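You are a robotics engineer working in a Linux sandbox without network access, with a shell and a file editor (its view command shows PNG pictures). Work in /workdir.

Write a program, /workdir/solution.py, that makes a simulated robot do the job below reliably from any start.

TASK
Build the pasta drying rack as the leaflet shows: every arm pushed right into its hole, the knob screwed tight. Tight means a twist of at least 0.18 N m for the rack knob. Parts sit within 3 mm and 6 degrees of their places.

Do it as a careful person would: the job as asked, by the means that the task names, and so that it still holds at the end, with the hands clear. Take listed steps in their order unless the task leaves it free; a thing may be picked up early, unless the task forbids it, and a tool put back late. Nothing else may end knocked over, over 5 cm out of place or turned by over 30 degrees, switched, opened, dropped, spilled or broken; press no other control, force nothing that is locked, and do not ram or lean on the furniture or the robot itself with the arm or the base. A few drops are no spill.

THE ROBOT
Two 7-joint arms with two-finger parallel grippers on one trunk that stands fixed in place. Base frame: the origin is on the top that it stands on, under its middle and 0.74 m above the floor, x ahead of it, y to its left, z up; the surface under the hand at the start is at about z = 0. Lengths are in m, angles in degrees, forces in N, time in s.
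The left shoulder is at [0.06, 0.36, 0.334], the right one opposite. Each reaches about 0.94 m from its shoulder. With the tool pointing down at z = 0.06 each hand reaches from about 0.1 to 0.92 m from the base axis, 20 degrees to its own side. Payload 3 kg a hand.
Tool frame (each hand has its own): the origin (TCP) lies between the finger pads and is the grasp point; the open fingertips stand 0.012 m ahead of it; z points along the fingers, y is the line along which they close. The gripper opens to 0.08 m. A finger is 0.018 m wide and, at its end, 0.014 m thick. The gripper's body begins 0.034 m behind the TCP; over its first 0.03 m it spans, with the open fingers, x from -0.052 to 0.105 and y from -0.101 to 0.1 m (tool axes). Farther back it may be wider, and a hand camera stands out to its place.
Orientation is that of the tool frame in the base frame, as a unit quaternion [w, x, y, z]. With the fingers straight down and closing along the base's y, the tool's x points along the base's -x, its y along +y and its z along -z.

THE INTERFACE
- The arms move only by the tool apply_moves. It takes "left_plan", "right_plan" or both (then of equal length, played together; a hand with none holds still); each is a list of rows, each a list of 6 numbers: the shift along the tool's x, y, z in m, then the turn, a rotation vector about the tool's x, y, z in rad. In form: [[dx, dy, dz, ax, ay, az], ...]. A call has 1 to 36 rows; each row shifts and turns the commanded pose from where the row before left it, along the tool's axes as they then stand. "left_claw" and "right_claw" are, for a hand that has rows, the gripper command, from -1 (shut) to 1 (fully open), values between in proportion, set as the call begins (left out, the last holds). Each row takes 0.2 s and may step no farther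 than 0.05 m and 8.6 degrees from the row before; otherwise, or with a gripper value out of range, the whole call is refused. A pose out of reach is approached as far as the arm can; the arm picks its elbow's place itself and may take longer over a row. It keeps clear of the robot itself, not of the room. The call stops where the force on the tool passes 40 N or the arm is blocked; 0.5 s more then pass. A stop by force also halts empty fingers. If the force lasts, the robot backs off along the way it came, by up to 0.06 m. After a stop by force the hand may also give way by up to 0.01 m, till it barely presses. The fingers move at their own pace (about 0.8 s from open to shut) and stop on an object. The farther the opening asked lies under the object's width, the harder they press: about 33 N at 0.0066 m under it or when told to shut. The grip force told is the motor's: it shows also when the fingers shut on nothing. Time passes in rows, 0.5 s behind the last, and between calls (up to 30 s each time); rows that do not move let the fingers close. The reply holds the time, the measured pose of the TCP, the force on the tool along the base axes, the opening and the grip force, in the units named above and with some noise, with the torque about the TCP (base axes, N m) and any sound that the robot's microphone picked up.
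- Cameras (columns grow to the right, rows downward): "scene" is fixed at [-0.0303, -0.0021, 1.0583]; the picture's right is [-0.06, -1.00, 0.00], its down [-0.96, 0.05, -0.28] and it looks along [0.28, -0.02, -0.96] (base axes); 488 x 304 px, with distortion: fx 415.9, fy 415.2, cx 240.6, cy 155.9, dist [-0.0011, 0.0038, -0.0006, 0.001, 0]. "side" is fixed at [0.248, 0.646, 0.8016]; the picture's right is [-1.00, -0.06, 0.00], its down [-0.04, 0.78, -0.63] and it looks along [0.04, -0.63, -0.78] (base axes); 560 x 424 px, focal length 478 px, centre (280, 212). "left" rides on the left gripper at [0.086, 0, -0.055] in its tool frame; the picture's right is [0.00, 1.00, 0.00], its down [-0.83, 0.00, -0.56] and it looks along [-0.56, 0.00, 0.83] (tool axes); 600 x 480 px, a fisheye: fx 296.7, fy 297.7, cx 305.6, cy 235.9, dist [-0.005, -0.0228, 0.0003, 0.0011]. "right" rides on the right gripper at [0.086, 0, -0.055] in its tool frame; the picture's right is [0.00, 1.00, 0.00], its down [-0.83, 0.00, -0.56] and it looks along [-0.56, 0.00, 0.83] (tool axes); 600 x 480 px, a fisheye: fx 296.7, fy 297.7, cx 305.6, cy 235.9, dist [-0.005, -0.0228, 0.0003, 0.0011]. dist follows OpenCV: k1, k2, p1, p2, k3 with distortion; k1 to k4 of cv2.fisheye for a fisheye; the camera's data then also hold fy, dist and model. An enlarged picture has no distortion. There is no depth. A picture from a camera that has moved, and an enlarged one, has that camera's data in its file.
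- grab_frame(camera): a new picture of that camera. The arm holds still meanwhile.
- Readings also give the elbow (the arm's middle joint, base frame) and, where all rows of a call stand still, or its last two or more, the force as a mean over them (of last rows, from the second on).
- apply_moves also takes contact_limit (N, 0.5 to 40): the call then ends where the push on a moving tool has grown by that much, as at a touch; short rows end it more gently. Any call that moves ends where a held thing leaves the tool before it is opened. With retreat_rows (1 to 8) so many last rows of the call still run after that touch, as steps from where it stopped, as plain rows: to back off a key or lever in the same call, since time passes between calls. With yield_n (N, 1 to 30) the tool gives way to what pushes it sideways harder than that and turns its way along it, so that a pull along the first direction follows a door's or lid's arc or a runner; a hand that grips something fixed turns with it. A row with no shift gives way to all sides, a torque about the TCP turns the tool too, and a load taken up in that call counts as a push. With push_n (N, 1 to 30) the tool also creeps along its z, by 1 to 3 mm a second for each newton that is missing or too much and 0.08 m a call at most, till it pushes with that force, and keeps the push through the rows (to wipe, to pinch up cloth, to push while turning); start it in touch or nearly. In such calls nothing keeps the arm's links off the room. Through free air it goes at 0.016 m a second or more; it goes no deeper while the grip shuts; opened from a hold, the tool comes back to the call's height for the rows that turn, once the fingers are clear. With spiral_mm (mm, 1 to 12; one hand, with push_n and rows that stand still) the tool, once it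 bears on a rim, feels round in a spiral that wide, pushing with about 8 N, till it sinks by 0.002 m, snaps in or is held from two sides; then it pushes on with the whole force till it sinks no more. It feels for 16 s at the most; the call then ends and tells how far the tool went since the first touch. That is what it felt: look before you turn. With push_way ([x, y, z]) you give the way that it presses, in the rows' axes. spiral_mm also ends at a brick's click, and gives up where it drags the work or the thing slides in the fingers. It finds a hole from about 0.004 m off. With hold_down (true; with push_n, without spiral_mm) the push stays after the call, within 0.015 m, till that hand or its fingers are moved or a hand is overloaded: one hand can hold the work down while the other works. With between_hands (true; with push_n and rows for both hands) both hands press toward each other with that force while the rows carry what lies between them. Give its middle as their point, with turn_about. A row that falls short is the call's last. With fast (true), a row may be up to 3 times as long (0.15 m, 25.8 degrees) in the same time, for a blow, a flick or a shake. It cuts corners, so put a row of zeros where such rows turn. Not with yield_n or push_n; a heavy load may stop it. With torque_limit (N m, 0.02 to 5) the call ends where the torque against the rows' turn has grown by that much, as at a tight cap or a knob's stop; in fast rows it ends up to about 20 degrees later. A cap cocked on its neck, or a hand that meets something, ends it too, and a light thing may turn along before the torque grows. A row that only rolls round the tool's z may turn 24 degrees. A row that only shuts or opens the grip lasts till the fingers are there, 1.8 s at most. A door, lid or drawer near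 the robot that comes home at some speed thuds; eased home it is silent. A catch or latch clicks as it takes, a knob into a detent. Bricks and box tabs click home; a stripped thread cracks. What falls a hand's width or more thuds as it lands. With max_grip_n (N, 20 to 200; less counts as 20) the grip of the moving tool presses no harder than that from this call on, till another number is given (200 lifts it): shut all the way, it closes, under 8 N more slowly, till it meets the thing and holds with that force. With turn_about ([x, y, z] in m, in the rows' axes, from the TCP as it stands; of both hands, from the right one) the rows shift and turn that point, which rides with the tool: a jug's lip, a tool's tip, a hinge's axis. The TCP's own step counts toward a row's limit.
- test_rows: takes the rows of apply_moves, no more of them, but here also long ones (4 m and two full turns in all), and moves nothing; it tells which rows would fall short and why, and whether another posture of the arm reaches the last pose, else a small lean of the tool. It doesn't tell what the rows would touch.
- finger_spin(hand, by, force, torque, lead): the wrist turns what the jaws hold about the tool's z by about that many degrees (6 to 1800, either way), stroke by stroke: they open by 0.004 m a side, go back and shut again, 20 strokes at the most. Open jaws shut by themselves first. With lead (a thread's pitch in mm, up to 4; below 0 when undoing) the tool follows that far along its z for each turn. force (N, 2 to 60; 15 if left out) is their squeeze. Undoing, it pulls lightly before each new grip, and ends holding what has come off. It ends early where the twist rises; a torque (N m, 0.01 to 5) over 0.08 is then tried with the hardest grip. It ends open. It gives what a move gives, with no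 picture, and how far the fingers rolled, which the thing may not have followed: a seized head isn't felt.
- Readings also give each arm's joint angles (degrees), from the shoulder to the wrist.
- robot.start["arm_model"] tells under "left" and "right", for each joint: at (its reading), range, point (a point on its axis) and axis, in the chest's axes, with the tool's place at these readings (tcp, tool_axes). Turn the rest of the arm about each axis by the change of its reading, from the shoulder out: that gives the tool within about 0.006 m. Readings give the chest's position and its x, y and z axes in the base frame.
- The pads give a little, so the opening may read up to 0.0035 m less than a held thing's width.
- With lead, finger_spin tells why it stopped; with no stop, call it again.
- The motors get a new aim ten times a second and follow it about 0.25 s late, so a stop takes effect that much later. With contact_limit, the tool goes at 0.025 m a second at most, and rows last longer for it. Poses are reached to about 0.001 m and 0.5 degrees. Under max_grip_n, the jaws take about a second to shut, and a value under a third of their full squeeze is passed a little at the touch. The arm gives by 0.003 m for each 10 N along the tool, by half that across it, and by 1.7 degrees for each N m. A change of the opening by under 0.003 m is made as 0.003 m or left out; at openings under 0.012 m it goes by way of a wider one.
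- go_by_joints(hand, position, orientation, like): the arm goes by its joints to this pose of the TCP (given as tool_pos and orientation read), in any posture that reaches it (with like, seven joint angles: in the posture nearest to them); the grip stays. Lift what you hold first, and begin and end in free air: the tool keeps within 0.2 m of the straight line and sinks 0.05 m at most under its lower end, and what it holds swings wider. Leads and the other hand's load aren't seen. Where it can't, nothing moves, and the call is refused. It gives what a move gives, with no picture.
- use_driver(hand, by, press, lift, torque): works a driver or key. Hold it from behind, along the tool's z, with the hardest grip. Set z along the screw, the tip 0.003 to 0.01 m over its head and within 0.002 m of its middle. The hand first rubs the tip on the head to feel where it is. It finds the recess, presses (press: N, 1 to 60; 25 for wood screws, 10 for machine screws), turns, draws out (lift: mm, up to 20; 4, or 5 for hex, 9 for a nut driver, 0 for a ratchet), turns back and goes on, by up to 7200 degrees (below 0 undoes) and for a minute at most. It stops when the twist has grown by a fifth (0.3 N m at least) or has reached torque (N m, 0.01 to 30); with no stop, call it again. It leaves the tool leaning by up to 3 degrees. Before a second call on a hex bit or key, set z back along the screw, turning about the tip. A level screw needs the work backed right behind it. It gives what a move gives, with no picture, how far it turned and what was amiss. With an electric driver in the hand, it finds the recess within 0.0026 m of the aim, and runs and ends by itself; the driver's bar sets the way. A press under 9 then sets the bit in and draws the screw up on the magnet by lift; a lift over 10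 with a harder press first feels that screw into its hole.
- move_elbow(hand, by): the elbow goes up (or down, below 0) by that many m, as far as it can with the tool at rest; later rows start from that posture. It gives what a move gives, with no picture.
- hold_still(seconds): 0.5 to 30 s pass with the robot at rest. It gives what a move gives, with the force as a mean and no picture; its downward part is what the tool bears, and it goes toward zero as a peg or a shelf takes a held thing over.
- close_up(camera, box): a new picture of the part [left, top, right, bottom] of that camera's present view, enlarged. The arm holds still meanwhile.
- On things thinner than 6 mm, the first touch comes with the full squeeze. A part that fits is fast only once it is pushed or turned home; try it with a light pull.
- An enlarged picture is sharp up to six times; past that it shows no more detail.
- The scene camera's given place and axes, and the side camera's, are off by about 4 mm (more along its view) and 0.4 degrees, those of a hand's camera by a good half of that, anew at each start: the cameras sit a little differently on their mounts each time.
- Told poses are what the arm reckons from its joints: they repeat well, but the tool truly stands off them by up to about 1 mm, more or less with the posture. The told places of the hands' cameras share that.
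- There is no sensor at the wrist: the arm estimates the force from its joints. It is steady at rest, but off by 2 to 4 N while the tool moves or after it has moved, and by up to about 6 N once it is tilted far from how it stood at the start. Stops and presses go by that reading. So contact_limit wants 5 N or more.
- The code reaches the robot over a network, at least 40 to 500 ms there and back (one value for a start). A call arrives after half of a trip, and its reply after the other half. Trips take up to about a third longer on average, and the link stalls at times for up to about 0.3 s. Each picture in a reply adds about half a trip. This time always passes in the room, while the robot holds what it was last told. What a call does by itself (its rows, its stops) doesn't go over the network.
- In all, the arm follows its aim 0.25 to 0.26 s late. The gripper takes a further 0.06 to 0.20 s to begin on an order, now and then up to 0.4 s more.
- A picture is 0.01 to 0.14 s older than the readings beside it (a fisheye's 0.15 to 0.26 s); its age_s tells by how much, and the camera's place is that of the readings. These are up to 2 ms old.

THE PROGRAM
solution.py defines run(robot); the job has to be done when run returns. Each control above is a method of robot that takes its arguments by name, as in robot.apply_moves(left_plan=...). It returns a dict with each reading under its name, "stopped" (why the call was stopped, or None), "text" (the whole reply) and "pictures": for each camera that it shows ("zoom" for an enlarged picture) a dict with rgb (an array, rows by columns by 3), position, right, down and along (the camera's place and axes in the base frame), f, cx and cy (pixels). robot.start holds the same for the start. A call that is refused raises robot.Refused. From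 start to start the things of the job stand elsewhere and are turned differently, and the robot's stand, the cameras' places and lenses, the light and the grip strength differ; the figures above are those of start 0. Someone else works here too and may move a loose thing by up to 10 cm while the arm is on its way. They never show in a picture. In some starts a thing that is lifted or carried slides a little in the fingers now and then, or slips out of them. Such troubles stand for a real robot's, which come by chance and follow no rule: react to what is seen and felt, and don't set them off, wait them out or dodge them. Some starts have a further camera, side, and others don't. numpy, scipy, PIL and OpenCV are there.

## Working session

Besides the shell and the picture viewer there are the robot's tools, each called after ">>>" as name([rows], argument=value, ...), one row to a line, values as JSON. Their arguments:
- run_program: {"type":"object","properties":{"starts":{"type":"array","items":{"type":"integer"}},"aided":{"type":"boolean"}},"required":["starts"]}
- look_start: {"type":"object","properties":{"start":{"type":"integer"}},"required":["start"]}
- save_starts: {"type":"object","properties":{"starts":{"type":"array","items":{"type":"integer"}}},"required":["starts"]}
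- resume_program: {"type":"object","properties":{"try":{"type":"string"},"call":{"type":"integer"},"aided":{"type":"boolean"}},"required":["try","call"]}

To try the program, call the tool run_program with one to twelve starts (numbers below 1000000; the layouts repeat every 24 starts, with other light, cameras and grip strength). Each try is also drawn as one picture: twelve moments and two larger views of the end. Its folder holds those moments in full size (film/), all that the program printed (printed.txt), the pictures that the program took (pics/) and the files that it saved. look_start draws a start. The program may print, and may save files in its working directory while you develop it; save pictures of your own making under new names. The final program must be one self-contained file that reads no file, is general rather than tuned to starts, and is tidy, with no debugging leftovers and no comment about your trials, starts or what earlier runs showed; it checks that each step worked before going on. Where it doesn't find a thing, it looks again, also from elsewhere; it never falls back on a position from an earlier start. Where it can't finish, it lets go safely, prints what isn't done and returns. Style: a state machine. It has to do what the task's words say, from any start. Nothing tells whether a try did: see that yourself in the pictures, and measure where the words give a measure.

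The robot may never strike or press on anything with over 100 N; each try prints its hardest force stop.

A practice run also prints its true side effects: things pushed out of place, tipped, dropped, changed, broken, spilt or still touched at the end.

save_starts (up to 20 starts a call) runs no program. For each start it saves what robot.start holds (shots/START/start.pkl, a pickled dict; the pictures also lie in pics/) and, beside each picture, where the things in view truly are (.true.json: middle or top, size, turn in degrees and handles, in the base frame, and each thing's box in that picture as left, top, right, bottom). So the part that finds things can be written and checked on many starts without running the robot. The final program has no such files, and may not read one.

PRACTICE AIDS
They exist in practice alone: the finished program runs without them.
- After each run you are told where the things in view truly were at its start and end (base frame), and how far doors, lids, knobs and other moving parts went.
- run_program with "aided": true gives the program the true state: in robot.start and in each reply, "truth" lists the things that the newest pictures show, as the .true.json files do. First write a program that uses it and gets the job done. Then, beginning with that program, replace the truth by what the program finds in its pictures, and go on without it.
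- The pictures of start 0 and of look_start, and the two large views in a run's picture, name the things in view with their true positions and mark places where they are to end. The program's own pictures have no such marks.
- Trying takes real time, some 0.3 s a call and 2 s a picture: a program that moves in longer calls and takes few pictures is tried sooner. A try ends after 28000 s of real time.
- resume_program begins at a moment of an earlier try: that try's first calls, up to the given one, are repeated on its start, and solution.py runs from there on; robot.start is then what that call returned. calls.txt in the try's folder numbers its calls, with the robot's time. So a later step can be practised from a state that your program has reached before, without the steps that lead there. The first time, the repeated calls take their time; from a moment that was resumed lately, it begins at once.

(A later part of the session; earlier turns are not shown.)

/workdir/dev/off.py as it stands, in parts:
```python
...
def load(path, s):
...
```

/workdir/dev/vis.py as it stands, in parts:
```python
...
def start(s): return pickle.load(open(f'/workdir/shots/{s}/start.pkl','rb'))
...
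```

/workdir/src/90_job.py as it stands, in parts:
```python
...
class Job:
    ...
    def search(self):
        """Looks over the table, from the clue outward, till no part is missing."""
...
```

```bash
cd /workdir; cat src/46_kit.py; cat dev/hook.py; cat dev/sim.py; cat dev/off.py; cat dev/gaps.py; cat /tmp/g3.py; cat dev/sb.sh; ls runs 2>/dev/null | tail; ls
```

```text
# ---------------------------------------------------------------- the kit


class Kind:
    """A kind of part: its shape, the height along its axis where it is best gripped, and its side holes' twist."""

    def __init__(self, name, shape, grip_height=0.0, twist=None):
        self.name, self.shape, self.grip_height, self.twist = name, shape, grip_height, twist
        self.rough = shape if twist is None else PLAIN_HUB
        self.radius, self.half = shape.radius, shape.top
        self.opening = min(2 * self.radius + 0.016, 0.08)


PLAIN_HUB = hub_shape()
GREEN, WHITE, RED = HUBS = [Kind(f"{colour} hub", hub_shape(twist), 0.009, twist) for colour, twist in
                            (("green", 0.0), ("white", np.radians(30)), ("red", np.radians(60)))]
SPACER = Kind("spacer", spacer_shape(), 0.011)
KNOB = Kind("knob", knob_shape(), 0.008)
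ARM, ARM_FROM_TIP = Kind("arm", dowel_shape()), dowel_shape(DOWEL_LENGTH / 2)
STAND, ROUND_STAND = stand_shape(), stand_shape(post=False)
POST = Kind("stand", Shape([[(0, 0.2), (POST_SIDE / 2, 0.2), (POST_SIDE / 2, POST_TOP), (0, POST_TOP)]]), 0.262)
STACK = [GREEN, SPACER, WHITE, SPACER, RED, KNOB]
SEATED = HUB_RADIUS - HOLE_DEPTH + DOWEL_LENGTH / 2


class Part:
    """A part and where it is; its z is its axis."""

    def __init__(self, kind, pose, quality=1.0, handy=False):
        self.kind, self.pose, self.quality = kind, pose, quality
        self.handy = handy  # whether it is known to lie where it can be taken when its turn comes

    def solids(self):
        if self.kind is ARM:
            reach = (ARM.half - 0.003) * self.pose.z
            return Obstacles(rods=[(self.pose.p - reach, self.pose.p + reach, ARM.radius)])
        return Obstacles(drums=[(self.pose, self.kind.radius, self.kind.half)])

    def spheres(self):
        """Spheres (x, y, z, radius) that cover the part."""
        kind = self.kind
        if kind is ARM:
            points, radius = np.linspace(-1, 1, 13)[:, None] * (kind.half - 0.004) * UP, 0.0075
        else:
            radius = min(kind.half, 0.011)
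            points = np.vstack([ring(kind.radius - radius, z, 6)[0] for z in {radius - kind.half, kind.half - radius}])
        return np.column_stack([self.pose(points), np.full(len(points), radius)])

    def extent(self, margin=0.0):
        """Points that span the part."""
        spheres = self.spheres()
        return np.vstack([ball(sphere[:3], sphere[3] + margin) for sphere in spheres])

    def overlaps(self, other):
        """Whether the two are at one place as seen from above; arms may lie across each other."""
        if self.kind is other.kind is ARM and abs(self.pose.z @ other.pose.z) < 0.98:
            return False
        spheres = self.spheres()
        points = spheres[:, :3] + (other.pose.p[2] - self.pose.p[2]) * UP
        return bool((other.solids().distance(points) < spheres[:, 3] - 0.004).any())

    @property
    def tilt(self):
        return between(self.pose.z, UP)


class Rack:
    """The stand with so many parts of the stack on its post, and the holes (level, number) that have their arms."""

    def __init__(self, pose, height=0, filled=()):
        self.pose, self.height, self.filled = pose, height, set(filled)
        self.bearing = 0.0  # of the post's sides, as last seen
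        self.proud = {}  # by hole, the pose to which an arm has yet to be pushed
        self.tight = False

    def seat(self, level):
        below = sum(2 * kind.half for kind in STACK[:level])
        return self.pose * Pose((SEAT_HEIGHT + below + STACK[level].half) * UP)

    def arm(self, hole, hub=None):
        """The pose of the arm in a hole, its z outward, with the hub at its seat or where it was seen."""
        level, number = hole
        outward = heading(STACK[level].twist + number * np.pi / 2)
        return (hub or self.seat(level)) * Pose(SEATED * outward, axes(outward, UP))

    def holes(self, below=len(STACK)):
        return [(level, number) for level in range(below) if STACK[level] in HUBS for number in range(4)]

    def open_holes(self):
        return [hole for hole in self.holes(self.height) if hole not in self.filled]

    def before(self, level):
        """The rack as it will be when that level is to go on."""
        return Rack(self.pose, level, self.holes(level))

    def extent(self):
        """Points that span the stand."""
        return self.pose(np.vstack([ring(BASE_RADIUS + 0.012, BASE_HEIGHT / 2, 12)[0], ball(STUD_TOP * UP, 0.012)]))

    def needs(self):
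        return STACK[self.height:] + [ARM] * (len(self.holes()) - len(self.filled))

    def faults(self):
        """What keeps the rack from being finished, in words."""
        lacking = [f"{count} x {name} not fitted" for name, count in Counter(kind.name for kind in self.needs()).items()]
        return lacking + ["an arm is not right in"] * bool(self.proud) + ["the knob is not tight"] * (not self.tight)

    def solids(self, bare=False, leave_out=None):
        """The rack's solids, or all the space where it may be; bare leaves out the stand itself."""
        pose, solids = self.pose, Obstacles()
        if pose is None:
            return Obstacles(boxes=[(Pose((0.4, 0, 0)), np.array([0.23, 0.6, STUD_TOP]))])
        if not bare:
            solids = Obstacles(rods=[(pose(SEAT_HEIGHT * UP), pose((STUD_TOP - 0.005) * UP), 0.005)], drums=[
                (pose * Pose(BASE_HEIGHT / 2 * UP), BASE_RADIUS, BASE_HEIGHT / 2),
                (pose * Pose(SEAT_HEIGHT / 2 * UP), 0.018, SEAT_HEIGHT / 2)])
        for level in set(range(self.height)) - {leave_out}:
            solids += Part(STACK[level], self.seat(level)).solids()
        for hole in self.filled - {leave_out}:
            solids += Part(ARM, self.arm(hole).shifted(-0.002 * UP)).solids()
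        return solids
import time as _time, json as _json, os as _os
_log = open('log.txt', 'w'); _mlog = open('moves.txt', 'w'); _t0 = _time.time(); _n = [0]; _job = [None]; _truth = [[]]
def _say(*a):
    print(f"{_time.time()-_t0:5.0f} {_job[0].body.reading['time']:6.1f} c{_n[0]}", *a, file=_log, flush=True)
def _mm(v): return np.round(np.asarray(v) * 1000, 1).tolist()
class _Spy:
    def __init__(self, robot): self.r = robot; self.start = robot.start; self.Refused = robot.Refused
    def __getattr__(self, name):
        f = getattr(self.r, name)
        def call(**k):
            try: out = f(**k)
            except self.Refused as e:
                _say('REFUSED', name, str(e)[:300]); raise
            _n[0] += 1
            if out.get('truth'): _truth[0] = out['truth']
            if 'left_tool_pos' in out:
                h = k.get('hand') or ('left' if 'left_plan' in k else 'right' if 'right_plan' in k else _job[0].worker.hand if _job[0].worker else 'left')
                rows = k.get(h + '_plan', [])
                print(_n[0], f"{out['time']:.1f}", name[:5], h[0], len(rows), _mm(out[h + '_tool_pos']), np.round(out[h + '_orientation'], 4).tolist(), 'F', out[h + '_force'], 'M', out[h + '_moment'], 'w', out[h + '_width'], 'q', out[h + '_joint angles'], (out.get('stopped') or '')[:300], file=_mlog, flush=True)
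            if out.get('stopped'): _say('STOP', name, out['stopped'][:110].split('; the comm')[0])
            if name == 'finger_spin': _say('SPIN', k, [l for l in out['text'].split('\n') if not l.startswith(('left_', 'right_', 'chest', 'time'))], [x for x in out if not x.startswith(('left_', 'right_', 'chest', 'time'))], out[k['hand'] + '_tool_pos'], out[k['hand'] + '_moment'])
            for line in out.get('text', '').split('\n'):
                if 'sound' in line.lower() or 'heard' in line.lower(): _say('SOUND', line[:200])
            return out
        return call
def _draw(fit, tag):
    ims = []
    for p in fit.pictures:
        im = (255 * (p.rgb / 255.0) ** 0.7).astype(np.uint8).copy()
        t = Trace(p, fit.shape, fit.pose, np.eye(3), fit.others)
        if len(t.points):
            miss, clear = p.edges.nearest(t.pixels, t.normals, 2)
            for (u, v), a, c in zip(t.pixels, miss, clear):
                cv2.circle(im, (int(u * 16), int(v * 16)), 20, (0, 255, 255) if c > 0.4 and abs(a) < 1.5 else (255, 0, 255), -1, cv2.LINE_AA, 4)
        ims.append(cv2.resize(im, (600, 600)))
    cv2.imwrite(f'f{_n[0]:04d}_{tag}.jpg', np.hstack(ims)[..., ::-1])
_refine = Fit.refine
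def _logged(self):
    import sys
    out = _refine(self); f = sys._getframe(1)
    if f.f_code.co_name == 'search': f = f.f_back
    if f.f_code.co_name in ('fit', 'fit_stand', '<listcomp>'): f = f.f_back
    who = f.f_code.co_name
    if who != 'find_parts':
        o = self.offset(); tr = ''
        if _truth[0]:
            t = min(_truth[0], key=lambda t: np.linalg.norm((np.array(t['centre']) - (self.pose.p if self.shape.top < 0.2 else self.pose.p + 0.141 * UP))))
            tr = f"true {t['name'][-9:]} {_mm(self.pose.p - t['centre'])} yaw {t['yaw']} tilt {t['tilt']}"
        _say(f'  fit {who} q{self.quality:.2f} s{self.seen:.2f} p{_mm(self.pose.p)} d{_mm(o[:3])} {np.degrees(o[3:]).round(1).tolist()} yaw{np.degrees(bearing(self.pose.x)):.1f}', tr)
        _draw(self, who)
    return out
Fit.refine = _logged
def _wrap(cls, name, fmt):
    f = getattr(cls, name)
    def g(self, *a, **k):
        try: out = f(self, *a, **k)
        except Setback as e:
            if cls is Job: _say('SETBACK', name, e)
            raise
        fmt(self, a, out); return out
    setattr(cls, name, g)
def _parts(j): return ' '.join(f"{p.kind.name[:3]}({p.pose.p[0]:.3f},{p.pose.p[1]:.3f},{p.pose.p[2]*1e3:.0f},q{p.quality:.2f})" for p in j.bench.parts)
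def _state(name):
    def fmt(j, a, out):
        extra = ''
        if name == 'choose' and out is State.PICK:
            e = j.errand; extra = f"{e.part.kind.name} {_mm(e.part.pose.p)} {e.reach.hand} {e.then.name} {e.hole} score {e.score:.2f} q{np.degrees(e.reach.posture).round().tolist()}"
        if name == 'search': extra = _parts(j)
        if name == 'survey': r = j.bench.room; extra = f'{r.front:.3f} {r.right:.3f} {r.left:.3f} {r.leaflet((0,0,-.153)).round(3)}'
        if name == 'calibrate': extra = str({h: (_mm(j.body.correction[h].p), np.degrees(rotvec(j.body.correction[h].R)).round(2).tolist()) for h in HANDS}) + f' yaw {np.degrees(bearing(j.bench.rack.pose.x)):.1f}'
        _say(name.upper(), '->', out.name, extra)
        j.state = out; _dump(j, f'k{_n[0]:04d}_{out.name}.pkl')
    return fmt
for _s in State:
    if _s is not State.END: _wrap(Job, _s.name.lower(), _state(_s.name.lower()))
_wrap(Worker, 'feel', lambda w, a, out: _say('  feel left', round(out * 1000, 1), 'F', w.body.force(w.hand).tolist(), 'off', _mm((a[0].inverse() * w.tool).p)))
_wrap(Worker, 'grope', lambda w, a, out: _say('  grope', out, _mm(w.tool.p), w.body.force(w.hand).tolist()))
_wrap(Job, 'enter', lambda j, a, out: _say('  enter', out, 'F', j.worker.force.tolist()))
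_wrap(Gauge, 'arm', lambda g, a, out: _say('  arm', a[0], out, 'PROUD' if a[0] in g.rack.proud else ''))
_wrap(Worker, 'press', lambda w, a, out: _say('  pressed', w.force.tolist(), round((w.tool.p - a[0].p) @ a[1] * 1000, 1)))
_wrap(Worker, 'take', lambda w, a, out: _say('  shut', w.body.opening(w.hand)))
_wrap(Worker, 'travel', lambda w, a, out: _say('  at', w.hand, f'{a[0].score:.2f}', _mm(w.tool.p), 'dq', np.degrees(np.abs(w.body.joints(w.hand) - a[0].posture).max()).round()))
import pickle as _pickle, gzip as _gzip
def _dump(j, path):
    names = {id(v): k for k, v in globals().items() if isinstance(v, (Kind, Shape)) or (isinstance(v, type) and v.__module__ == Job.__module__)}
    class P(_pickle.Pickler):
        def persistent_id(self, o):
            if isinstance(o, State): return ('state', o.name)
            if isinstance(o, _Spy): return ('robot', '')
            if isinstance(o, BaseException) or o is j.body.reading: return ('none', '')
            if isinstance(o, np.ndarray) and o.dtype == np.uint8 and o.ndim == 3: return ('none', '')
            if id(o) in names: return ('global', names[id(o)])
    with _gzip.open(path, 'wb', 1) as f: P(f).dump(j)
def _load(path, robot):
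    class U(_pickle.Unpickler):
        def persistent_load(self, t): return State[t[1]] if t[0] == 'state' else robot if t[0] == 'robot' else None if t[0] == 'none' else globals()[t[1]]
    j = U(_gzip.open(path, 'rb')).load(); j.body.reading = robot.start
    return j
def run(robot):
    if globals().get('_CKPT'):
        j = _job[0] = _load(_CKPT, _Spy(robot)); _n[0] = int(_os.path.basename(_CKPT)[1:5]); j.body.reading = j.body.robot.hold_still(seconds=0.5)
    else:
        j = _job[0] = Job(_Spy(robot))
    _pre = globals().get('_prepare')
    if _pre: _pre(j)
    j.run()
    if j.bench: cv2.imwrite('bare.png', j.bench.bare.astype(np.uint8) * 255)
"""plans a whole build without a robot"""
from off import *
import sys, time
def simulate(s, seed=0, verbose=False):
    j = bench_of(s); w, c, b, body = j.worker, j.chooser, j.bench, j.body; rack = b.rack
    w.rng = np.random.default_rng(seed); T = truth.load(s); notes = []; low = []; t0 = time.time(); stagings = 0
    def go(reach, what):
        if not reach: notes.append('NOREACH ' + what); return False
        low.append((round(float(reach.score), 2), what))
        body.reading[m.other_hand(reach.hand) + '_joint angles'] = np.degrees(m.PARKED)
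        riding = m.finger_spheres(0.04)
        if w.held: riding = np.vstack([riding, w.held.spheres()])
        space = m.Space(body.arms[reach.hand], b.solids() + m.HEADROOM + w.other_arm(reach.hand, False), riding)
        here = body.joints(reach.hand)
        if not any(space.route(here, reach.posture, w.rng, g) for g in (0.02, 0.01, 0.004)): notes.append('NOPATH ' + what)
        w.hand = reach.hand; body.reading[reach.hand + '_joint angles'] = np.degrees(reach.posture)
        return True
    site = c.better_site()
    if site: notes.append(f'stand {rack.pose.p[:2].round(3)}->{site.p[:2].round(3)}'); rack.pose = site
    fails = 0
    while rack.needs() and fails < 3 and stagings < 12:
        e = c.next_errand()
        if not e: fails += 1; notes.append(f'NONE h{rack.height} f{len(rack.filled)}'); continue
        name = f'{e.part.kind.name[:3]}{e.part.pose.p[:2].round(2)}{e.reach.hand[0]}'.replace(' ', ',')
        go(e.reach, 'take ' + name)
        t = min(T, key=lambda t: np.linalg.norm(np.array(t['centre']) - e.part.pose.p))
        b.parts.remove(e.part); w.held = m.Part(e.part.kind, e.reach.way.grip)
        if verbose: print(name, e.then.name, e.hole, round(float(e.reach.score), 2))
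        if e.then is m.State.SET_DOWN:
            r = c.setting_down(w.hand, w.held); stagings += 1
            if not go(r, 'set ' + name): break
            p = r.way.goal * w.held.pose; k = w.held.kind
            notes.append(f'stage {name}>{p.p[:2].round(2)}' + (f'tilt{np.degrees(m.Part(k, p).tilt):.0f}' if k is not m.ARM and m.Part(k, p).tilt > 0.1 else ''))
            p = m.Pose(m.flat(p.p) + (k.radius if k is m.ARM else k.half) * m.UP, m.axes(m.flat(p.z), m.UP) if k is m.ARM else None)
            b.parts.append(m.Part(k, p, handy=True))
        elif e.then is m.State.INSERT:
            if not go(c.insertion(w.hand, e.hole, [(w.held.pose, 0)]), f'ins{e.hole}'): break
            rack.filled.add(e.hole)
        else:
            if not go(c.threading(w.hand, w.held.pose), 'thread ' + name): break
            rack.height += 1
        w.held = None
    print(s, 'OK' if not rack.needs() else 'FAIL', f'{time.time()-t0:.0f}s', '; '.join(notes), '| low', sorted(low)[:3], flush=True)
if __name__ == '__main__':
    seed = int(sys.argv[1])
    for s in sys.argv[2:]: simulate(int(s), seed, len(sys.argv) == 3)
"""offline helpers: load a checkpoint without a robot"""
import mod, pickle, gzip, glob, numpy as np, types, truth
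m = mod.load()
class Fake:
    class Refused(Exception): pass
def load(path, s):
    class U(pickle.Unpickler):
        def persistent_load(self, t): return m.State[t[1]] if t[0] == 'state' else Fake() if t[0] == 'robot' else None if t[0] == 'none' else getattr(m, t[1])
        def find_class(self, module, name):
            return getattr(m, name) if hasattr(m, name) and not module.startswith(('numpy', 'collections', 'builtins')) else super().find_class(module, name)
    j = U(gzip.open(path, 'rb')).load()
    j.body.reading = dict(pickle.load(open(f'/workdir/shots/{s % 24}/start.pkl', 'rb')))
    for h in m.HANDS: j.body.reading[h + '_joint angles'] = np.degrees(m.PARKED)
    return j
def bench_of(s):
    for d in sorted(glob.glob(f'/workdir/runs/*_start{s}'))[::-1]:
        f = glob.glob(d + '/k*_MOVE_STAND.pkl')
        if f:
            j = load(sorted(f)[0], s); ps = []
            for f in sorted(glob.glob(d + '/pics/00[4-7]_left.png') + glob.glob(d + '/pics/00[4-7]_right.png'))[:2]:
                a = json.load(open(f[:-3] + 'json')); a['rgb'] = cv2.imread(f)[..., ::-1].copy(); ps.append(m.Picture(a))
            j.bench.room = m.Room(ps); return j
def compare(j, s):
    T = truth.load(s % 24); out = []
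    for p in j.bench.parts:
        t = min(T, key=lambda t: np.linalg.norm(np.array(t['centre']) - p.pose.p))
        d = (p.pose.p - t['centre']) * 1000
        ok = all(w in t['name'] for w in p.kind.name.split())
        tilt = np.degrees(p.tilt) if p.kind is not m.ARM else 0
        if not ok or np.abs(d).max() > 4 or (p.kind is not m.ARM and abs(tilt - t['tilt']) > 7): out.append(f"{p.kind.name} {p.pose.p.round(3)} vs {t['name']} d{d.round(1)} tilt {tilt:.0f}/{t['tilt']} q{p.quality:.2f}")
    return out
import json, cv2
def picture(run, n, j, hand=None):
    d = json.load(open(f'/workdir/runs/{run}/pics/{n:03d}_zoom.json')); d['rgb'] = cv2.imread(f'/workdir/runs/{run}/pics/{n:03d}_zoom.png')[..., ::-1].copy()
    return m.Picture(d, j.body.correction[hand] if hand else None)
from off import *
import re,ast,sys
def moves(run):
    out=[]
    for l in open(f'/workdir/runs/{run}/moves.txt'):
        w=l.split(); L=re.findall(r'\[[^\]]*\]',l)
        out.append((int(w[0]),w[2],'left' if w[3]=='l' else 'right',np.array(ast.literal_eval(L[0]))/1000,np.radians(ast.literal_eval(L[4])),float(l.split(' w ')[1].split()[0])))
    return out
def gaps(j,hand,q,w,qo):
    arm=j.body.arms[hand]; c,r=arm.spheres(q,m.finger_spheres(w)); c=c[0]; link=np.concatenate([arm.link,np.full(len(arm.hand),7),np.full(12,8)])
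    oa=j.body.arms[m.other_hand(hand)]; co,ro=oa.spheres(qo,m.finger_spheres(0.08)); co=co[0]; lo=np.concatenate([oa.link,np.full(len(oa.hand),7),np.full(12,8)])
    D=np.linalg.norm(c[:,None]-c[None],axis=2)-r[:,None]-r[None]; ok=((link[:,None]>=5)&(link[None]<=2))|((link[:,None]>=7)&(link[None]<=4)); D[~ok]=9
    a,b=np.unravel_index(D.argmin(),D.shape)
    E=np.linalg.norm(c[:,None]-co[None],axis=2)-r[:,None]-ro[None]; e,f=np.unravel_index(E.argmin(),E.shape)
    P=m.POLE.distance(c)-r
    return (D.min(),f'own L{link[a]}#{a}-L{link[b]}#{b}'),(E.min(),f'oth L{link[e]}#{e}-L{lo[f]}#{f}'),(P.min(),f'pole L{link[P.argmin()]}#{P.argmin()}')
if __name__=='__main__':
  j=bench_of(3)
  for run in sys.argv[1:]:
    Q={h:m.PARKED for h in m.HANDS}; rows=[]
    log=open(f'/workdir/runs/{run}/log.txt').read(); bad={int(x) for x in re.findall(r' c(\d+) SETBACK \w+ (?:the hand met|the arm fell)',log)}
    for n,name,h,p,q,w in moves(run):
        Q[h]=q; g=gaps(j,h,q,w,Q[m.other_hand(h)]); rows.append((n,g))
        if n in bad: print(run,'STALL',n,h,p,np.degrees(q).round(),[(round(a*1000),b) for a,b in g])
    for k in range(3):
        good=[(n,g[k]) for n,g in rows if n>40 and not any(0<=b-n<=1 for b in bad)]
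        print('   least',[(n,round(g[0]*1000),g[1]) for n,g in sorted(good,key=lambda t:t[1][0])[:1]],end='')
    print()
from gaps import *
j=bench_of(3); run=sys.argv[1]; a,b=int(sys.argv[2]),int(sys.argv[3]); Q={h:m.PARKED for h in m.HANDS}
for n,name,h,p,q,w in moves(run):
    Q[h]=q
    if a<=n<=b: print(n,name,h,(p*1000).round(),np.degrees(q).round(),[(round(g*1000),t) for g,t in gaps(j,h,q,w,Q[m.other_hand(h)])][1:])
#!/bin/bash
# sb.sh <run number>: the troubles of each try
for d in /workdir/runs/$1_start*; do echo "== $(basename $d) $(tail -1 $d/log.txt | cut -c1-14)"; grep -E 'SETBACK|REFUSED|PROUD|SOUND|enter False|grope|STOP go_by' $d/log.txt | cut -c7-${2:-150}; done
040_start27
040_start28
040_start29
040_start30
040_start31
040_start32
040_start33
040_start34
040_start35
040_start36
__pycache__
dev
pics
py
runs
shots
solution.py
src
start0
```

```bash
cd /workdir; ls runs/040_start28 | grep -v -E '^(f[0-9]|k[0-9])'; for s in 28 31 24; do echo == $s; grep -E 'pressed|fit arm|  arm |enter' runs/040_start$s/log.txt | head -48 | cut -c13-140 | paste - - - - | sed -E 's/ +/ /g; s/p\[[^]]*\]//; s/yaw[-0-9.]*//' | cut -c1-220; done; ./py - <<'P'
import pickle,numpy as np
s=pickle.load(open('/workdir/shots/0/start.pkl','rb'))
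print(s['arm_model']['left']['range'], s['arm_model']['right']['range'])
P
```

```text
bare.png
calls.txt
film
film.png
log.txt
moves.txt
pics
printed.txt
solution.py
== 28
 c162 enter True F [-2.1, -1.9, 1.2]	 c166 pressed [-7.8, -3.0, 2.0] -0.9	 c171 fit arm q0.80 s0.84  d[0.0, -0.1, 0.9] [-0.2, -0.2, 0.0]  	 c171 arm (0, 2) True 
 c192 enter True F [0.6, 0.6, 0.0]	 c195 pressed [0.5, -3.8, 0.3] -0.9	 c200 fit arm q0.86 s0.84  d[-0.0, -0.6, 0.6] [-0.1, -0.6, 0.0]  	 c200 arm (0, 3) True 
 c219 enter True F [0.1, -1.2, -1.1]	 c221 pressed [-1.1, 3.2, 1.0] -0.6	 c226 fit arm q0.86 s0.84  d[0.1, -0.4, 0.2] [0.2, -0.2, 0.0]  	 c226 arm (0, 1) True 
 c270 enter True F [-1.1, 0.4, -0.5]	 c273 pressed [3.0, -0.5, -0.3] 0.3	 c278 fit arm q0.79 s0.84  d[-0.2, -0.4, 0.1] [0.3, -0.1, -0.0]  	 c278 arm (0, 0) True 
 c347 enter True F [1.4, 0.6, 1.8]	 c351 pressed [3.2, -4.0, 1.0] -0.0	 c356 fit arm q0.75 s0.84  d[-0.3, -0.4, -1.2] [-0.5, -1.2, 0.0]  	 c356 arm (2, 3) True 
 c375 enter True F [1.3, 2.7, 1.5]	 c380 pressed [5.8, 4.6, -0.2] 0.6	 c385 fit arm q0.67 s0.85  d[0.0, 0.5, 1.0] [0.6, -0.7, -0.0]  	 c385 arm (2, 0) True 
 c408 enter True F [0.1, 2.2, 0.0]	 c412 pressed [-3.0, 7.0, 2.1] -0.1	 c417 fit arm q0.89 s0.84  d[0.1, -0.4, -0.3] [0.1, -0.1, -0.0]  	 c417 arm (2, 1) True 
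 c439 enter True F [0.8, -0.6, 0.8]	 c444 pressed [-4.5, -2.0, -0.7] -0.1	 c449 fit arm q0.86 s0.84  d[-0.0, 0.3, -0.2] [0.3, -0.5, -0.0]  	 c449 arm (2, 2) True 
 c519 enter False F [0.5, -5.3, 3.4]	 c524 enter False F [0.7, -6.0, 2.2]	 c531 enter True F [2.3, -0.5, 2.0]	 c534 pressed [0.0, -3.5, 2.1] -0.4
 c539 fit arm q0.90 s0.71  d[-0.5, 0.0, 0.3] [0.5, -1.8, 0.0]  	 c539 arm (4, 2) True 	 c557 enter True F [2.6, 0.8, 1.6]	 c561 pressed [7.2, -2.1, 0.8] -0.1
 c566 fit arm q0.78 s0.83  d[-0.3, 0.2, -0.8] [0.9, -1.3, -0.0]  	 c566 arm (4, 3) True 	 c584 enter True F [0.4, 1.8, 0.9]	 c588 pressed [-3.7, 3.9, 1.9] 0.3
 c593 fit arm q0.83 s0.84  d[-0.0, 0.3, 0.1] [0.2, -0.3, -0.0]  	 c593 arm (4, 1) True 	 c630 enter True F [3.0, 1.4, 1.9]	 c634 pressed [3.2, 6.3, 2.0] -0.1
== 31
 c160 enter True F [0.5, -1.0, -1.4]	 c163 pressed [5.9, -2.6, -0.4] -0.8	 c168 fit arm q0.91 s0.84  d[-0.2, 0.4, 0.6] [0.3, -0.7, -0.0]  	 c168 arm (0, 0) True 
 c187 enter True F [0.4, -0.7, -0.7]	 c190 pressed [0.3, 3.9, -2.2] -0.5	 c195 fit arm q0.81 s0.84  d[0.0, 0.5, 0.5] [0.6, -0.5, 0.0]  	 c195 arm (0, 1) True 
 c220 enter True F [0.5, 0.3, 0.6]	 c223 pressed [0.4, -3.8, 0.3] -0.2	 c228 fit arm q0.87 s0.84  d[0.1, 0.6, 0.2] [0.4, -0.3, 0.0]  	 c228 arm (0, 3) True 
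 c248 enter True F [0.3, -0.7, 1.4]	 c250 pressed [-3.7, -1.5, 1.8] -0.6	 c255 fit arm q0.91 s0.84  d[-0.0, -0.3, 0.1] [0.2, -0.2, -0.0]  	 c255 arm (0, 2) True 
 c332 enter True F [-0.7, 0.1, -1.4]	 c336 pressed [5.4, 1.7, -3.8] -0.3	 c341 fit arm q0.80 s0.83  d[-0.2, 0.2, 0.6] [0.5, -1.4, -0.0]  	 c341 arm (2, 0) True 
 c360 enter True F [-0.7, -1.3, -0.2]	 c364 pressed [-1.6, 2.6, -1.0] -0.3	 c369 fit arm q0.75 s0.84  d[0.2, -0.5, 0.8] [-0.5, -0.3, 0.0]  	 c369 arm (2, 1) True 
 c390 enter True F [1.0, 0.2, 0.2]	 c393 pressed [2.6, -3.5, 0.2] -0.2	 c398 fit arm q0.87 s0.84  d[0.3, -0.2, 0.3] [-0.2, 0.5, 0.0]  	 c398 arm (2, 3) True 
 c451 enter False F [-7.1, -6.2, 0.7]	 c456 enter False F [-9.0, -6.7, 1.5]	 c461 enter False F [-7.7, -6.0, 0.4]	 c473 enter False F [-7.2, -4.8, 1.3]
 c479 enter False F [-7.8, -5.0, 0.9]	 c485 enter True F [0.0, -3.2, 0.8]	 c489 pressed [-6.6, -5.2, 2.0] -0.2	 c494 fit arm q0.76 s0.61  d[0.0, -0.5, -0.2] [-0.4, -0.5, 0.0]  
 c494 arm (2, 2) True 	 c540 fit arm q0.80 s0.80  d[-0.1, 0.3, -1.6] [0.1, -0.3, -0.0]  	 c540 arm (0, 0) True 	 c541 fit arm q0.94 s0.80 p[283.3, -90.7, 210.8] d[-0.2, -0.4, -0.2] [0.8, -1.0, -0.0] yaw28.4 
 c541 arm (2, 0) True 	 c546 fit arm q0.89 s0.79  d[-0.2, 0.2, -0.2] [0.2, -1.1, 0.0]  	 c546 arm (0, 1) True 	 c547 fit arm q0.84 s0.80 p[266.9, -87.8, 211.0] d[-0.1, -0.6, -1.3] [0.4, -0.9, -0.0] yaw118.3 
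 c547 arm (2, 1) True 	 c552 fit arm q0.84 s0.81  d[0.0, -0.3, -0.1] [0.8, -0.2, 0.0]  	 c552 arm (0, 2) True 	 c553 fit arm q0.85 s0.81 p[262.6, -103.1, 211.0] d[-0.0, -0.1, -0.1] [-0.3, 0.0, 0.0] yaw-151.8 
== 24
 c220 enter True F [0.0, -1.0, 2.0]	 c223 pressed [0.5, 2.5, 1.8] -0.3	 c228 fit arm q0.81 s0.84  d[-0.3, 0.1, 0.2] [0.3, -1.0, -0.0]  	 c228 arm (0, 1) True 
 c253 enter True F [-0.9, -1.4, -0.6]	 c257 pressed [1.2, -6.2, -1.1] -0.9	 c262 fit arm q0.85 s0.84  d[-0.3, -0.1, 0.3] [0.1, -0.4, 0.0]  	 c262 arm (0, 3) True 
 c284 enter True F [-0.7, -0.4, 1.0]	 c288 pressed [-7.0, 0.6, 0.7] -1.0	 c293 fit arm q0.64 s0.86  d[0.2, 0.0, 1.0] [0.2, 0.6, 0.0]  	 c293 arm (0, 2) True 
 c316 enter True F [0.3, -0.9, 0.1]	 c320 pressed [4.0, -1.0, -0.5] -0.1	 c325 fit arm q0.77 s0.84  d[-0.1, -0.7, -0.1] [0.1, -0.5, 0.0]  	 c325 arm (0, 0) True 
 c392 enter True F [-1.3, -0.7, 1.1]	 c395 pressed [-2.4, 2.8, 0.1] 0.1	 c400 fit arm q0.75 s0.84  d[-0.2, 0.1, 0.5] [0.5, -1.3, -0.0]  	 c400 arm (2, 1) True 
 c419 enter True F [0.8, 0.7, 1.3]	 c425 pressed [4.5, 2.8, 0.3] 1.1	 c430 fit arm q0.77 s0.83  d[-0.2, -0.3, 0.1] [-0.3, -1.8, 0.0]  	 c430 arm (2, 0) True 
 c449 enter True F [-0.6, -1.3, 0.3]	 c452 pressed [2.2, -5.8, 0.6] -0.0	 c457 fit arm q0.84 s0.84  d[-0.1, 0.1, -0.3] [0.1, -0.9, -0.0]  	 c457 arm (2, 3) True 
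 c481 enter True F [-1.5, -1.8, 0.4]	 c486 pressed [-5.9, -3.4, 0.4] -0.1	 c491 fit arm q0.76 s0.84  d[-0.0, 0.0, 0.1] [-0.0, -0.0, 0.0]  	 c491 arm (2, 2) True 
 c557 enter True F [0.4, 0.6, 1.8]	 c561 pressed [1.4, 4.3, 0.3] 0.1	 c566 fit arm q0.81 s0.77  d[-0.3, -0.4, 0.1] [-0.3, -1.7, -0.0]  	 c566 arm (4, 0) True 
 c583 enter False F [-5.9, 3.0, 1.2]	 c590 enter True F [-1.0, 0.2, 0.1]	 c592 pressed [-4.1, 5.0, 1.4] -1.0	 c597 fit arm q0.82 s0.76  d[0.0, -0.9, 0.3] [-0.3, -0.7, 0.0]  
 c597 arm (4, 1) True 	 c618 enter True F [-1.0, -0.5, -0.6]	 c621 pressed [-3.9, -5.3, 1.5] -0.4	 c626 fit arm q0.79 s0.81  d[-0.1, 0.4, -1.1] [-0.3, -0.8, -0.0]  
 c626 arm (4, 2) True 	 c645 enter True F [0.1, -0.9, -0.5]	 c651 pressed [2.7, -4.0, 2.0] 1.5	 c656 fit arm q0.91 s0.78  d[-0.3, -0.0, 0.1] [-0.0, -1.0, -0.0]  
[[-164.0, 164.0], [-99.0, 99.0], [-164.0, 164.0], [6.0, 174.0], [-164.0, 164.0], [-33.0, 179.0], [-209.0, 119.0]] [[-164.0, 164.0], [-99.0, 99.0], [-164.0, 164.0], [6.0, 174.0], [-164.0, 164.0], [-33.0, 179.0], [-209.0, 119.0]]
```

```bash
cd /workdir; cat > dev/plays.py <<'P'
import re,sys,glob,numpy as np
A=[];B=[]
for d in sorted(glob.glob(f'/workdir/runs/{sys.argv[1]}_start*')):
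    H={};last=None;pr=None
    for l in open(d+'/log.txt'):
        if 'pressed' in l: pr=l.split()[-1]
        if 'fit arm' in l: last=float(re.search(r' d\[([^\]]*)\]',l).group(1).split(',')[2])
        m=re.search(r'  arm \((\d), (\d)\) True',l)
        if m:
            H.setdefault(m.group(1)+m.group(2),[]).append(last)
    print(d[-7:],' '.join(f"{k}:{'/'.join(str(x) for x in (v if len(v)<3 else [v[0],v[-1]]))}" for k,v in sorted(H.items())))
    A+=[v[0] for v in H.values() if len(v)>1];B+=[v[-1] for v in H.values() if len(v)>1]
print(np.mean(A),np.std(A),np.mean(B),np.std(B),np.corrcoef(A,B)[0,1])
P
./py dev/plays.py 040; ./py - <<'P'
import json
t=json.load(open('/workdir/shots/0/pics/000_scene.true.json'))
print(str(t)[:1500])
P
```

```text
start24 00:-0.1/-0.1 01:0.2/0.4 02:1.0/0.4 03:0.3/0.2 20:0.1/-0.1 21:0.5/1.8 22:0.1/0.6 23:-0.3/0.4 40:0.1/1.1 41:0.3/0.3 42:-1.1/0.7 43:0.1/0.9
start26 00:0.4 01:0.3 02:0.8 03:1.0 20:-0.0 21:-0.3 22:-0.4 23:0.5 40:0.3 41:-0.0 42:1.3 43:0.5
start27 
start28 00:0.1/-0.1 01:0.2/0.3 02:0.9/0.4 03:0.6/-1.3 20:1.0/0.5 21:-0.3/0.5 22:-0.2/-0.3 23:-1.2/-1.5 40:0.2/0.2 41:0.1/0.2 42:0.3/0.1 43:-0.8/0.5
start29 00:1.1/-1.5 01:0.2/-0.3 02:0.2/0.4 03:0.2/0.6 20:-0.3/-0.6 21:0.1/0.4 22:0.4/0.7 23:-0.0/-0.2 40:-0.1/0.3 41:0.2/0.2 42:0.8/0.4 43:1.0/0.3
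start30 00:0.3/-0.4 01:0.3/0.1 02:1.7/0.7 03:0.6/0.2 20:0.8/0.8 21:0.1/0.2 22:-0.2/-0.4 23:0.9/0.2 40:0.4/0.4 41:0.2/0.2 42:0.6/0.0 43:0.6/0.4
start31 00:0.6/0.3 01:0.5/-0.2 02:0.1/0.2 03:0.2/0.7 20:0.6/-1.2 21:0.8/0.2 22:-0.2/0.2 23:0.3/0.1 40:0.7/0.5 41:0.2/0.4 42:-0.0/0.3 43:-0.4/0.8
start32 00:0.9/0.3 01:1.7/-0.4 02:0.1/0.2 03:0.2/0.6 20:0.1/-0.4 21:0.1/0.3 22:-0.2/0.5 23:0.1/-1.3 40:-0.2/1.3 41:-0.1/0.4 42:0.4/0.1 43:-0.8/0.5
start33 00:0.3/-0.3 01:0.4/-0.2 02:0.5/0.9 03:0.4/0.2 20:-0.3/0.2 21:-0.1/-0.0 22:0.0/0.3 23:0.8/0.1 40:0.1/0.3 41:0.3/0.0 42:1.0/-0.1 43:0.9/0.7
start34 00:0.0/1.0 01:0.7/1.0 02:-0.7/-0.7 03:-0.1/-0.5 20:-0.6/0.7 21:-0.2/0.1 22:1.1/-0.3 23:0.2/0.5 40:-0.4/0.5 41:1.1/0.2 42:1.1/0.0 43:0.8/0.3
start35 00:0.4/0.4 01:0.1/-0.1 02:0.1/-0.4 03:0.7/0.6 20:0.2/0.8 21:1.0/0.4 22:-0.2/-0.3 23:-0.5/-0.2 40:0.2/0.5 41:-0.1/0.2 42:1.0/0.5 43:2.1/0.3
start36 00:0.6/-0.7 01:0.1/0.2 02:0.6/-0.7 03:0.8/-0.3 20:-0.3/0.1 21:0.2/0.5 22:1.2/0.1 23:-0.7/-0.3 40:0.2/0.3 41:-0.0/0.2 42:1.0/0.7 43:-1.1/0.3
0.2733333333333333 0.5553877524356795 0.18000000000000002 0.5211525688318154 0.03846484891728912
{'time_s': 0.0, 'things': [{'name': 'pasta rack stand', 'centre': [0.226, -0.043, 0.141], 'size': [0.17, 0.17, 0.281], 'yaw': 176.0, 'tilt': 0, 'foot_top_z': [0.0, 0.281], 'box': [218, 141, 284, 208]}, {'name': 'green rack hub', 'centre': [0.029, 0.1, 0.013], 'size': [0.058, 0.058, 0.026], 'yaw': -106.0, 'tilt': 0, 'foot_top_z': [0.0, 0.026], 'box': [185, 243, 209, 269]}, {'name': 'rack arm', 'centre': [0.34, 0.34, 0.024], 'size': [0.15, 0.012, 0.012], 'yaw': 0.0, 'tilt': 0, 'foot_top_z': [0.018, 0.03], 'box': [99, 113, 105, 167]}, {'name': 'rack arm', 'centre': [0.334, -0.232, 0.024], 'size': [0.15, 0.012, 0.012], 'yaw': 1.0, 'tilt': 0, 'foot_top_z': [0.018, 0.03], 'box':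 [314, 103, 326, 158]}, {'name': 'rack arm', 'centre': [0.34, 0.3, 0.024], 'size': [0.15, 0.012, 0.012], 'yaw': 0.0, 'tilt': 0, 'foot_top_z': [0.018, 0.03], 'box': [114, 112, 120, 167]}, {'name': 'rack arm', 'centre': [0.334, -0.272, 0.024], 'size': [0.15, 0.012, 0.012], 'yaw': 1.0, 'tilt': 0, 'foot_top_z': [0.018, 0.03], 'box': [329, 103, 342, 157]}, {'name': 'rack spacer', 'centre': [0.215, -0.2, 0.019], 'size': [0.03, 0.03, 0.022], 'yaw': -124.0, 'tilt': 0, 'foot_top_z': [0.008, 0.03], 'box': [305, 168, 319, 182]}, {'name': 'white rack hub', 'centre': [0.198, 0.33, 0.021], 'size': [0.058, 0.058, 0.026], 'yaw': -60.0, 'tilt': 0, 'foot_top_z': [0.008, 0.034], 'box': [92, 180, 117, 205]}, {'name': 'rack arm', 'centre': [0.34, 0.26, 0.024], 'size': [0.15, 0.012, 0.012], 'yaw': 0.0, 'tilt': 0, 'foot_top_z': [0
```

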